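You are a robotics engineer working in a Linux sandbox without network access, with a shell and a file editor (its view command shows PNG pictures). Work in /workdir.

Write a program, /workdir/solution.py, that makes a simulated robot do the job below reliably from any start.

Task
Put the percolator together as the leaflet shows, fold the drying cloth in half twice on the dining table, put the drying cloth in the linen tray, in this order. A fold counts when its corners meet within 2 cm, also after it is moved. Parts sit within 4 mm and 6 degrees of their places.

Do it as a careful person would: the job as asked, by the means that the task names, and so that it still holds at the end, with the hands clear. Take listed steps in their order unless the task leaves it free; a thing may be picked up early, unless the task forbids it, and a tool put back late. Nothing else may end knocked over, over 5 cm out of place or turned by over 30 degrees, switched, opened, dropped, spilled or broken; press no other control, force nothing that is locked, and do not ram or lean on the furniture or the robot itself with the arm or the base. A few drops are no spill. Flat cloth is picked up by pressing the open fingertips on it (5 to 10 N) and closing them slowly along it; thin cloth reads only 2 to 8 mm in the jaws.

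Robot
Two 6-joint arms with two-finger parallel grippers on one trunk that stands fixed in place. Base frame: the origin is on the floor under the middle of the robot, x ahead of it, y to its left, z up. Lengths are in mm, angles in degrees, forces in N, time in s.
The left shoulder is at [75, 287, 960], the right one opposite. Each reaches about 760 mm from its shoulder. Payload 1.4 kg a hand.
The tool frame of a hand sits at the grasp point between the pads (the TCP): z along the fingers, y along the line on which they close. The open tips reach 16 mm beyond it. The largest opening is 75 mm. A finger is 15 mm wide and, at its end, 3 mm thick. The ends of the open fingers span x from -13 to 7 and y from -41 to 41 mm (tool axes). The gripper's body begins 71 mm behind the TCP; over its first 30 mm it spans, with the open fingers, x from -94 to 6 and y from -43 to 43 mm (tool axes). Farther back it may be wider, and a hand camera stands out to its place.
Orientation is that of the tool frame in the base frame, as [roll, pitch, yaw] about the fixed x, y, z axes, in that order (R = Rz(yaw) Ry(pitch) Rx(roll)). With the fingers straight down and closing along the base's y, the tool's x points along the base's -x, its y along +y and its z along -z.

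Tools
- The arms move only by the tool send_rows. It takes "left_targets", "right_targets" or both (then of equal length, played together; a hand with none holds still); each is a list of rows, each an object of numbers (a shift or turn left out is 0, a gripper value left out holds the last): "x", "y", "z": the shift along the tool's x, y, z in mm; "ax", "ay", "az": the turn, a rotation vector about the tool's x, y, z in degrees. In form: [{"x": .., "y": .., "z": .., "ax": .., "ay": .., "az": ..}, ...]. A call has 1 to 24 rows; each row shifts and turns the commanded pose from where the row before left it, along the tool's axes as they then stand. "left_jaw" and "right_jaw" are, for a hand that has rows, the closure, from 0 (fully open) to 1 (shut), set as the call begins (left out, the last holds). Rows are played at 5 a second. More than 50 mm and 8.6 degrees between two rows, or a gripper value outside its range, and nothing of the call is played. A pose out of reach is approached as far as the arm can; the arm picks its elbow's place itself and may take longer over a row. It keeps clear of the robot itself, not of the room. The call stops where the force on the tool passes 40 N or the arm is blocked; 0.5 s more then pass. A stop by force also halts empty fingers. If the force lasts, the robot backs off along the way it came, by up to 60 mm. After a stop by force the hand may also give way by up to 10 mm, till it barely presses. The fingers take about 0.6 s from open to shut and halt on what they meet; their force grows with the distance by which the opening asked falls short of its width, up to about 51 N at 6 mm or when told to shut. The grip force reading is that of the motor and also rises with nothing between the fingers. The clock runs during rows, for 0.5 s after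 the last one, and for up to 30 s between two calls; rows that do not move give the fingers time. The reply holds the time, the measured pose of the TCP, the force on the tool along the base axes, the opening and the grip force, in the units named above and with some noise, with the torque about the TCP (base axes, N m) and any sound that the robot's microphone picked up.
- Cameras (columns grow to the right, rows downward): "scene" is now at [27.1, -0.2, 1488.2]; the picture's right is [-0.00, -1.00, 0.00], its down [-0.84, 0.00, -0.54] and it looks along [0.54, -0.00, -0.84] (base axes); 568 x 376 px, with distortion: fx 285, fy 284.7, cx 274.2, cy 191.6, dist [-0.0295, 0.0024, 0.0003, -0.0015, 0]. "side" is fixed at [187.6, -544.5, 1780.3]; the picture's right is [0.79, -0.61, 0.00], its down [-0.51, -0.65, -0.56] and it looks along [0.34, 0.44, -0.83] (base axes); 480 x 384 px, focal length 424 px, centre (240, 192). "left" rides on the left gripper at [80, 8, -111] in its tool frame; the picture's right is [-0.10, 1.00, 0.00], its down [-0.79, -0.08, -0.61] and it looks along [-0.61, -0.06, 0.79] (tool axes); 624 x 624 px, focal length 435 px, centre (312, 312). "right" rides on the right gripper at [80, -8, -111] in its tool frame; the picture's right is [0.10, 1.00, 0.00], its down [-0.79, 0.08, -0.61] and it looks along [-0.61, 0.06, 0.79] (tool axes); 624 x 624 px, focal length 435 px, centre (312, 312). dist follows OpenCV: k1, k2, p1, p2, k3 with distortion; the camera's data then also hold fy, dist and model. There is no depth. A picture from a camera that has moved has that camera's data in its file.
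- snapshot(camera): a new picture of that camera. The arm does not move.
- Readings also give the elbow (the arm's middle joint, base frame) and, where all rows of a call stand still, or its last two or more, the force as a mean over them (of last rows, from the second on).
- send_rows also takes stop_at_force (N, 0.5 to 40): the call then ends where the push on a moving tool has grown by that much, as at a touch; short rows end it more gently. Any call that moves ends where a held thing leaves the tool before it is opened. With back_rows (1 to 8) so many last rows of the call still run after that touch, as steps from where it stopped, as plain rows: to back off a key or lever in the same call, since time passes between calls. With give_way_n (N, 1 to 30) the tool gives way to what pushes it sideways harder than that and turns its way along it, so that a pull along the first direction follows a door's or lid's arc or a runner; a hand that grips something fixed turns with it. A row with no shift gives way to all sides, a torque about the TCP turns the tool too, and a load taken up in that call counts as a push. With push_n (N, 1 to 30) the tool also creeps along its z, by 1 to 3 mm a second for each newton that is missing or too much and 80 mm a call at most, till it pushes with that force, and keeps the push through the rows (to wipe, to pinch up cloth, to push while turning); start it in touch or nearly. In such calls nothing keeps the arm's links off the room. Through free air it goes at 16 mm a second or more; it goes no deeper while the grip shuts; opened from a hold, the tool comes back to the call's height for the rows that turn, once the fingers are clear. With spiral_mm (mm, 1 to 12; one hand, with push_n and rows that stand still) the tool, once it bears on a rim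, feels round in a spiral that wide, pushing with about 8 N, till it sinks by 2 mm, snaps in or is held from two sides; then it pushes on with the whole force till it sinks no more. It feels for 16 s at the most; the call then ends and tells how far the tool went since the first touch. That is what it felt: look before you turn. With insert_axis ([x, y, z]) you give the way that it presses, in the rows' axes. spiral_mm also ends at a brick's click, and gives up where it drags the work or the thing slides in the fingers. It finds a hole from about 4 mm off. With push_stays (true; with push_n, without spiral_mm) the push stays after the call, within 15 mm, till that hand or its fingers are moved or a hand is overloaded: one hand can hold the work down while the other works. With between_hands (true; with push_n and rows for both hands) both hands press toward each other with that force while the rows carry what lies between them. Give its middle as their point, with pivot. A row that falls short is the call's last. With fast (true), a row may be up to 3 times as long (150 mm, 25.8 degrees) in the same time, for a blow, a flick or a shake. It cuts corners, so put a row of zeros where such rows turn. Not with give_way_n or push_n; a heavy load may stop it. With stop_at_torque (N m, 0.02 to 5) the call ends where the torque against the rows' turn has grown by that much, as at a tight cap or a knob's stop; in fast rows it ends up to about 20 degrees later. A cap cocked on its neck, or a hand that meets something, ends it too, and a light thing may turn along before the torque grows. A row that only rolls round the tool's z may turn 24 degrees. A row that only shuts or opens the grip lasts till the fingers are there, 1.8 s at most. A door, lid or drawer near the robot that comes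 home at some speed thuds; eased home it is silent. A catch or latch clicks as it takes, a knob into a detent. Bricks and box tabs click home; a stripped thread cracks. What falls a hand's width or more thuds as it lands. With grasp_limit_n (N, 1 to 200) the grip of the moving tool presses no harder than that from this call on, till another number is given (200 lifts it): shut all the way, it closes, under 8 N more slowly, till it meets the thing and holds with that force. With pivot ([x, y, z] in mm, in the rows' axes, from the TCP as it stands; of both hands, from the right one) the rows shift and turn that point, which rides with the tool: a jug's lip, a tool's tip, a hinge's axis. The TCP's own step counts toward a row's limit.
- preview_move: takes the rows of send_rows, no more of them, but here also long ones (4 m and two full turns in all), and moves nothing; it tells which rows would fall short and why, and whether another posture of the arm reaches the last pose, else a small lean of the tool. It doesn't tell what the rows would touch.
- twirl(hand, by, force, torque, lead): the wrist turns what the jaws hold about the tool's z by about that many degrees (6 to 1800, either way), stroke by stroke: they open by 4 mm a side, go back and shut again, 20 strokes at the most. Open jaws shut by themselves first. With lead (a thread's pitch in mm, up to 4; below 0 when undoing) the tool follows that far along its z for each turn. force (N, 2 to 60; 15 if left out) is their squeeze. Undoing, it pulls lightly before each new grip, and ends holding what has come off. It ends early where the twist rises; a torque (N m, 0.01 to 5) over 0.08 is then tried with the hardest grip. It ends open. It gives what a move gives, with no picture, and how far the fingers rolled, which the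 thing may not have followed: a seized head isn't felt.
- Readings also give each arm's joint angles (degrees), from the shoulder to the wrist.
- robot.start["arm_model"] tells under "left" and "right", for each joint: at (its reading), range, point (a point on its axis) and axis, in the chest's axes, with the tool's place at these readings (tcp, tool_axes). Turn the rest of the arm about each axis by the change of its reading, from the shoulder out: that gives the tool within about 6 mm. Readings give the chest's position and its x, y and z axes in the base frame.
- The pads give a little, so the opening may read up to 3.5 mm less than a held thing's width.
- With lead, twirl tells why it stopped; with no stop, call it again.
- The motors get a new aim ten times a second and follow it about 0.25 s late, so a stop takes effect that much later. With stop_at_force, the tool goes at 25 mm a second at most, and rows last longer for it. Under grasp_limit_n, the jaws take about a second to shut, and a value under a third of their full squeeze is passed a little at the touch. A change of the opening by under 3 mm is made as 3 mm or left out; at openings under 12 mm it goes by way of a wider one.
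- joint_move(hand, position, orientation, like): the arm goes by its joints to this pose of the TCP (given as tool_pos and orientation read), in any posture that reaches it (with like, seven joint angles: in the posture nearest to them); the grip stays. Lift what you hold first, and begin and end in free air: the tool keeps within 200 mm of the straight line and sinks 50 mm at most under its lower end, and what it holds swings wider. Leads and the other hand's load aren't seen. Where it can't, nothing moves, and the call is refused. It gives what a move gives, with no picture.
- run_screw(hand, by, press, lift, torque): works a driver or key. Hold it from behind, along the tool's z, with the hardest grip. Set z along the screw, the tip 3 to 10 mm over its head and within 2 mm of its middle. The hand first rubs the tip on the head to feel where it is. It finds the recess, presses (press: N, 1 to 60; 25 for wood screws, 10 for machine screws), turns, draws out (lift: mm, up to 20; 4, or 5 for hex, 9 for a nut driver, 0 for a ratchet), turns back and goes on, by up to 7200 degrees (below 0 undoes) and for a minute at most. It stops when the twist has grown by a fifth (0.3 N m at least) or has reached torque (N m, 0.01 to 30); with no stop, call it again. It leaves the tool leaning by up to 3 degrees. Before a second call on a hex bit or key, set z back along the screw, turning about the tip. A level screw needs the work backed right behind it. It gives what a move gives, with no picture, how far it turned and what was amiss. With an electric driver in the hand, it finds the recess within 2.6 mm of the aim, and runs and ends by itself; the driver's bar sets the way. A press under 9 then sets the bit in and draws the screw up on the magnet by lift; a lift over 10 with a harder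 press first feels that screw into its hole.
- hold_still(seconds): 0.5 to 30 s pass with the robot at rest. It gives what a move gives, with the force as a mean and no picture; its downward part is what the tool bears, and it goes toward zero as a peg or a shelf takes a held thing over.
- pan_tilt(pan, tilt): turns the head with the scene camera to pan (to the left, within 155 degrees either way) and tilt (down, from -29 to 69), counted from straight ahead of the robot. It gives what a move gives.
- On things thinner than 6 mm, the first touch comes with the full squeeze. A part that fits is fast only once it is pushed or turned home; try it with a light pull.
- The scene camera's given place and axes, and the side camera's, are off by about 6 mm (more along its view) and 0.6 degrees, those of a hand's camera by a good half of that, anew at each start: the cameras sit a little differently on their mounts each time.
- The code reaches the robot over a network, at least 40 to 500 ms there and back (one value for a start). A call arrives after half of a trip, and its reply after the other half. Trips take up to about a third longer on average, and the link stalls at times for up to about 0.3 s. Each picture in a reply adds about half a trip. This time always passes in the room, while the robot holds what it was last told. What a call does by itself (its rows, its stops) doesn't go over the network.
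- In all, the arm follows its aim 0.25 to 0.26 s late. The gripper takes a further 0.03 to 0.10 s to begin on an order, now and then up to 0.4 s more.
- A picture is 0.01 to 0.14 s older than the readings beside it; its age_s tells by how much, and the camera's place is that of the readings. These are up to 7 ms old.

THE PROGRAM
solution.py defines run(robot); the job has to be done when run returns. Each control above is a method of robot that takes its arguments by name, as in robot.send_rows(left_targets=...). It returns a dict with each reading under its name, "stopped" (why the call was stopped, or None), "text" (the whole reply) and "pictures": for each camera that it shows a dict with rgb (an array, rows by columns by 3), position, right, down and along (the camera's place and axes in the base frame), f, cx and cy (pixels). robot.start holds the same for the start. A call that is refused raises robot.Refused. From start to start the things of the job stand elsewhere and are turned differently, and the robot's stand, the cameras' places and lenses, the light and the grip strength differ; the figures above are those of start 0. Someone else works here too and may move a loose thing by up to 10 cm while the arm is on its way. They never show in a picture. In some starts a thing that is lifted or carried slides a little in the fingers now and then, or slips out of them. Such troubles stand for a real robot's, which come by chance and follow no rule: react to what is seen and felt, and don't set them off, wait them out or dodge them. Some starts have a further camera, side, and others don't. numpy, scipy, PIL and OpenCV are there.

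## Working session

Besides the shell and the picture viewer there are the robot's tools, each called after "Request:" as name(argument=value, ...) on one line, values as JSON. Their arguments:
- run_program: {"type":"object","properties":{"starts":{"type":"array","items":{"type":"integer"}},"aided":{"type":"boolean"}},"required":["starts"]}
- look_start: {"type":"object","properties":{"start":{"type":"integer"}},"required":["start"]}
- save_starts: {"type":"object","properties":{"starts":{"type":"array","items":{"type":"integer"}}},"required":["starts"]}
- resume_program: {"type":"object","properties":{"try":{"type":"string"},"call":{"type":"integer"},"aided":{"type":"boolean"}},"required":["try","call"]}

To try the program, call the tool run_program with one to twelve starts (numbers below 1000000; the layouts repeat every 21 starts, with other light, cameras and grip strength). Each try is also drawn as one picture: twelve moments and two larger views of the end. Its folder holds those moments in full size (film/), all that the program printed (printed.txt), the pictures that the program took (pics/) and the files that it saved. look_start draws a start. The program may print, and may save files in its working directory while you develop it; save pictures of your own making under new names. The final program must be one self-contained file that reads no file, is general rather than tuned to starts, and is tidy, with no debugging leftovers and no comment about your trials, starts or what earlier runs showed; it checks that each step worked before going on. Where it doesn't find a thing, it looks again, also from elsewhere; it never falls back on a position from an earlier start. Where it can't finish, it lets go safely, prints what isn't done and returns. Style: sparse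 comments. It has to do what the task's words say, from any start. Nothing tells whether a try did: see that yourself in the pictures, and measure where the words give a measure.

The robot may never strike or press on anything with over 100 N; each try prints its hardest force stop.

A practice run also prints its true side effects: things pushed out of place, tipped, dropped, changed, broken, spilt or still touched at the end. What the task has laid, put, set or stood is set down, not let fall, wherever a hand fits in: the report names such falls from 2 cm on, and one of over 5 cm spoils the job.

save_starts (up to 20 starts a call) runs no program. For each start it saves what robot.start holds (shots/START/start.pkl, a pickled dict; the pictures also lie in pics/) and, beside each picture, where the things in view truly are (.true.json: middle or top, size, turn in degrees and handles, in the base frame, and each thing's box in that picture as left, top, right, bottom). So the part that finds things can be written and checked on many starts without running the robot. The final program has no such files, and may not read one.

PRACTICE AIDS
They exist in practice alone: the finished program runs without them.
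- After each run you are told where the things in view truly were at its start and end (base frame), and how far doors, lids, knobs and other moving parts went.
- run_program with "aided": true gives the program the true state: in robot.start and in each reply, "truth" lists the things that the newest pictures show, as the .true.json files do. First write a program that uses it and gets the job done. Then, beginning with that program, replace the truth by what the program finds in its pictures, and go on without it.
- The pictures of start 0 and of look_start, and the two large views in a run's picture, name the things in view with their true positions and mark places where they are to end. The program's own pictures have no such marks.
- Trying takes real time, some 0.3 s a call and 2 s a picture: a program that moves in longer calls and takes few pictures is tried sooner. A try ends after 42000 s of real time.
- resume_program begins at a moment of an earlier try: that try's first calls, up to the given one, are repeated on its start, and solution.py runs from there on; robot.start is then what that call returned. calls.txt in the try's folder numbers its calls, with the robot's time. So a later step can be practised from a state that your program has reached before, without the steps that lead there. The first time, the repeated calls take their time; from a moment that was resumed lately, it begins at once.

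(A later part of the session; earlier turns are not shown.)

```bash
cd /workdir; wc -l dev/src/*.py; cat dev/src/a_core.py
```

```text
  218 dev/src/a_core.py
   37 dev/src/a_debug.py
  452 dev/src/b_vision.py
  110 dev/src/c_room.py
  105 dev/src/d_drive.py
  190 dev/src/e_find.py
  264 dev/src/f_assemble.py
 1376 total
"""Put the percolator together, fold the drying cloth twice and lay it in the linen tray."""
import itertools

import cv2
import numpy as np
from scipy.ndimage import distance_transform_edt
from scipy.spatial.transform import Rotation

TABLE = 750.0
EYE = np.eye(3)
UP = EYE[2]
DEG = np.pi / 180
MATCH = 0.5


class Trouble(Exception):
    """A step has failed."""


def rot(vector):
    return Rotation.from_rotvec(np.reshape(vector, (-1, 3))).as_matrix().reshape(np.shape(vector) + (3,))


def rotvec(matrix):
    return Rotation.from_matrix(np.reshape(matrix, (-1, 3, 3))).as_rotvec().reshape(np.shape(matrix)[:-1])


def norm(v):
    return np.linalg.norm(v, axis=-1)


def unit(v):
    return v / (norm(v)[..., None] + 1e-12)


def skew(v):
    return np.cross(EYE, v)


def heading(v):
    return np.arctan2(v[..., 1], v[..., 0]) / DEG


def level(yaw):
    return np.stack([np.cos(yaw * DEG), np.sin(yaw * DEG), 0.0 * yaw], -1)


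def grid(*axes):
    return np.stack(np.meshgrid(*axes, indexing="ij"), -1).astype(float)


def polyline(corners, step):
    corners = np.array(corners, float)
    return np.vstack([np.linspace(a, b, int(norm(b - a) / step) + 2) for a, b in zip(corners, corners[1:])])


def facing(yaw, pitch, spin=0.0):
    """Tool axes with the fingers leaning out from straight down by pitch, toward yaw."""
    turns = [rot(np.multiply.outer(angle, axis) * DEG) for angle, axis in ((yaw, UP), (180.0 - pitch, EYE[1]), (spin, UP))]
    return turns[0] @ turns[1] @ turns[2]


def twists(point, axes):
    """Twists (v, w) of shifts along, and of turns about, three axes through a point."""
    return np.block([[axes, skew(point) @ axes], [np.zeros((3, 3)), axes]])


class Belief:
    """One Gaussian over all that is uncertain: arm errors, camera errors and the places of things."""

    def __init__(self):
        self.mean, self.cov, self.index = np.zeros(0), np.zeros((0, 0)), {}

    def __getitem__(self, name):
        return self.mean[self.index[name]]

    def reset(self, name, mean, spread):
        if name not in self.index:
            self.index[name] = slice(len(self.mean), len(self.mean) + len(spread))
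            self.mean, self.cov = np.pad(self.mean, (0, len(spread))), np.pad(self.cov, (0, len(spread)))
        i = self.index[name]
        self.mean[i] = mean
        self.cov[i, :] = self.cov[:, i] = 0
        self.cov[i, i] = np.diag(np.square(spread))

    def loosen(self, names, spread):
        """Allow for a change that these blocks have all made alike."""
        change = sum(self.place(name, np.diag(spread)) for name in names)
        self.cov = self.cov + change.T @ change

    def place(self, name, block):
        """Widen the derivatives by one block to derivatives by the whole state."""
        whole = np.zeros((len(block), len(self.mean)))
        whole[:, self.index[name]] = block
        return whole

    def save(self):
        return self.mean.copy(), self.cov.copy()

    def restore(self, saved):
        self.mean, self.cov = saved[0].copy(), saved[1].copy()

    def update(self, prior, rows, misses):
        """One Gauss-Newton step from the prior; rows and misses are in standard deviations."""
        mean, cov = prior
        basis, rows = np.linalg.qr(rows)
        misses = basis.T @ misses + rows @ (self.mean - mean)
        gain = np.linalg.solve(rows @ cov @ rows.T + np.eye(len(rows)), rows @ cov).T
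        keep = np.eye(len(mean)) - gain @ rows
        self.mean, self.cov = mean + gain @ misses, keep @ cov @ keep.T + gain @ gain.T


class Arm:
    """Kinematics of one arm, and where its tool truly is."""

    JOINTS = [0, 1, 3, 4, 5, 6]
    MASSES = np.triu(np.tile([1.2, 1.0, 0.4, 0.4, 0.7], (5, 1)))
    ERRORS = np.r_[np.array([0.4, 0.15, 0.5, 1.4, 1.2, 1.7]) * DEG,      # zero points
                   np.array([0.06, 0.05, 0.3, 0.5, 0.3]) * DEG,          # sag per N m
                   np.full(5, 0.2 * DEG),                                # backlash
                   4.5, 4.5, 4.0, 0.6 * DEG, 0.7 * DEG,                  # place of the base
                   0.6, 0.6, 0.6]                                        # link lengths
    PLAY = np.r_[np.array([0.09, 0.015, 0.025, 0.04, 0.07, 0.04]) * DEG, 0.2, 0.2, 0.2]

    def __init__(self, side, start, belief):
        self.side, self.belief = side, belief
        self.mirror = 1 if side == "right" else -1
        model, chest = start["arm_model"][side], np.array(start["chest position"])
        self.zero = np.array(model["at"])[self.JOINTS] * DEG
        self.limits = (np.array(model["range"])[self.JOINTS] + [[3, -3], [3, -3], [12, -3], [3, -3], [4, -4], [4, -4]]).T * DEG
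        self.points = np.array(model["point"])[self.JOINTS] + chest
        self.axes = unit(np.array(model["axis"])[self.JOINTS])
        self.skews = [skew(axis) for axis in self.axes]
        self.tcp = np.array(model["tcp"]) + chest
        self.tcp_axes = rot(rotvec(np.array(model["tool_axes"]).T))
        self.base = self.points[0]
        self.read(start)
        p, R = picture_pose(start["pictures"][side])
        self.mount = (p - self.p) @ self.R, self.R.T @ R
        self.aim, self.load = (self.p, self.R), None
        belief.reset(side, 0, self.ERRORS)
        belief.reset(side + " play", 0, self.PLAY)
        belief.reset(side + " mount", 0, [4, 3.5, 4.5] + [0.35 * DEG] * 3)

    def read(self, reply):
        self.p = np.array(reply[self.side + "_tool_pos"])
        self.R = Rotation.from_euler("xyz", reply[self.side + "_orientation"], degrees=True).as_matrix()
        self.q = np.array(reply[self.side + "_joint angles"])[self.JOINTS] * DEG
        self.width = reply[self.side + "_gripper_width"]
        self.force = np.array(reply[self.side + "_ft_force"])
        self.basis = self.error_basis(*self.chain(self.q))

    def chain(self, q):
        """Tool place, tool axes, joint axes and joint points for a batch of joint angles."""
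        R, shift, axes, points = np.broadcast_to(EYE, q.shape[:-1] + (3, 3)), 0, [], []
        for i, K in enumerate(self.skews):
            axes.append(R @ self.axes[i])
            points.append(R @ self.points[i] + shift)
            angle = (q[..., i] - self.zero[i])[..., None, None]
            R = R @ (EYE + np.sin(angle) * K + (1 - np.cos(angle)) * (K @ K))
            shift = points[-1] - R @ self.points[i]
        return R @ self.tcp + shift, R @ self.tcp_axes, np.stack(axes, -2), np.stack(points, -2)

    def error_basis(self, p, R, axes, points):
        """Twists of the tool per unit of each arm error, and per unit of play."""
        joints = np.concatenate([np.cross(points, axes), axes], -1)
        centres = np.concatenate([(points[..., 1:3, :] + points[..., 2:4, :]) / 2, points[..., 4:, :],
                                  (p + R @ [-40, 0, -90])[..., None, :]], -2)
        levers = self.MASSES @ centres - self.MASSES.sum(1)[:, None] * points[..., 1:, :]
        torque = -0.00981 * np.cross(axes[..., 1:, :], levers)[..., 2:]
        links = unit(np.diff(points[..., 1:5, :], axis=-2)) @ np.eye(3, 6)
        base = np.broadcast_to(twists(self.base, EYE).T, joints.shape)
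        loaded = joints[..., 1:, :]
        return (np.concatenate([joints, loaded * torque, loaded * np.tanh(torque / 0.05), base[..., :5, :], links], -2),
                np.concatenate([joints, base[..., :3, :]], -2))

    def corrected(self, p, R, basis):
        twist = self.belief[self.side] @ basis[0] + self.belief[self.side + " play"] @ basis[1]
        return p + twist[..., :3] + np.cross(twist[..., 3:], p), rot(twist[..., 3:]) @ R

    def pose(self):
        return self.corrected(self.p, self.R, self.basis)

    def twist(self):
        return self.belief.place(self.side, self.basis[0].T) + self.belief.place(self.side + " play", self.basis[1].T)

    def true_chain(self, q):
        chain = self.chain(q)
        return self.corrected(*chain[:2], self.error_basis(*chain)) + chain[2:]

    def solve(self, p, R, lever=200.0):
        """Joint angles for a batch of true poses, and by how much they miss; a short lever lets the tool lean."""
        p, R = np.broadcast_arrays(np.asarray(p, float)[..., None], R)
        p = p[..., 0]
        q = np.zeros(p.shape[:-1] + (6,)) + np.array([0, 30, 90, 45, 90, 0]) * DEG
        q[..., 0] = heading(p - 150 * R[..., 2] - self.base) * DEG * self.axes[0, 2]
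        for k in range(24):
            p0, R0, axes, points = self.true_chain(q) if k > 5 else self.chain(q)
            miss = np.concatenate([p - p0, lever * rotvec(R @ R0.swapaxes(-1, -2))], -1)[..., None]
            if k > 5 and np.abs(miss).max() < 0.03:
                break
            J = np.concatenate([np.cross(axes, p0[..., None, :] - points), lever * axes], -1)
            pull = (J @ miss)[..., 0]
            J = J * ~((q <= self.limits[0]) & (pull < 0) | (q >= self.limits[1]) & (pull > 0))[..., None]
            step = np.linalg.solve(J @ J.swapaxes(-1, -2) + 100 * np.eye(6), J @ miss)[..., 0]
            q = np.clip(q + step / np.maximum(1, np.abs(step).max(-1, keepdims=True) / 0.35), *self.limits)
        return q, norm(miss[..., 0])

    def reading_for(self, p, R):
        """What the readings say when the tool is truly at these poses."""
        chain = self.chain(self.solve(p, R)[0])
        true_p, true_R = self.corrected(*chain[:2], self.error_basis(*chain))
        return p + chain[0] - true_p, chain[1] @ true_R.swapaxes(-1, -2) @ R


def picture_pose(picture):
    axes = np.array([picture["right"], picture["down"], picture["along"]], float).T
    return np.array(picture["position"], float), rot(rotvec(axes))
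```

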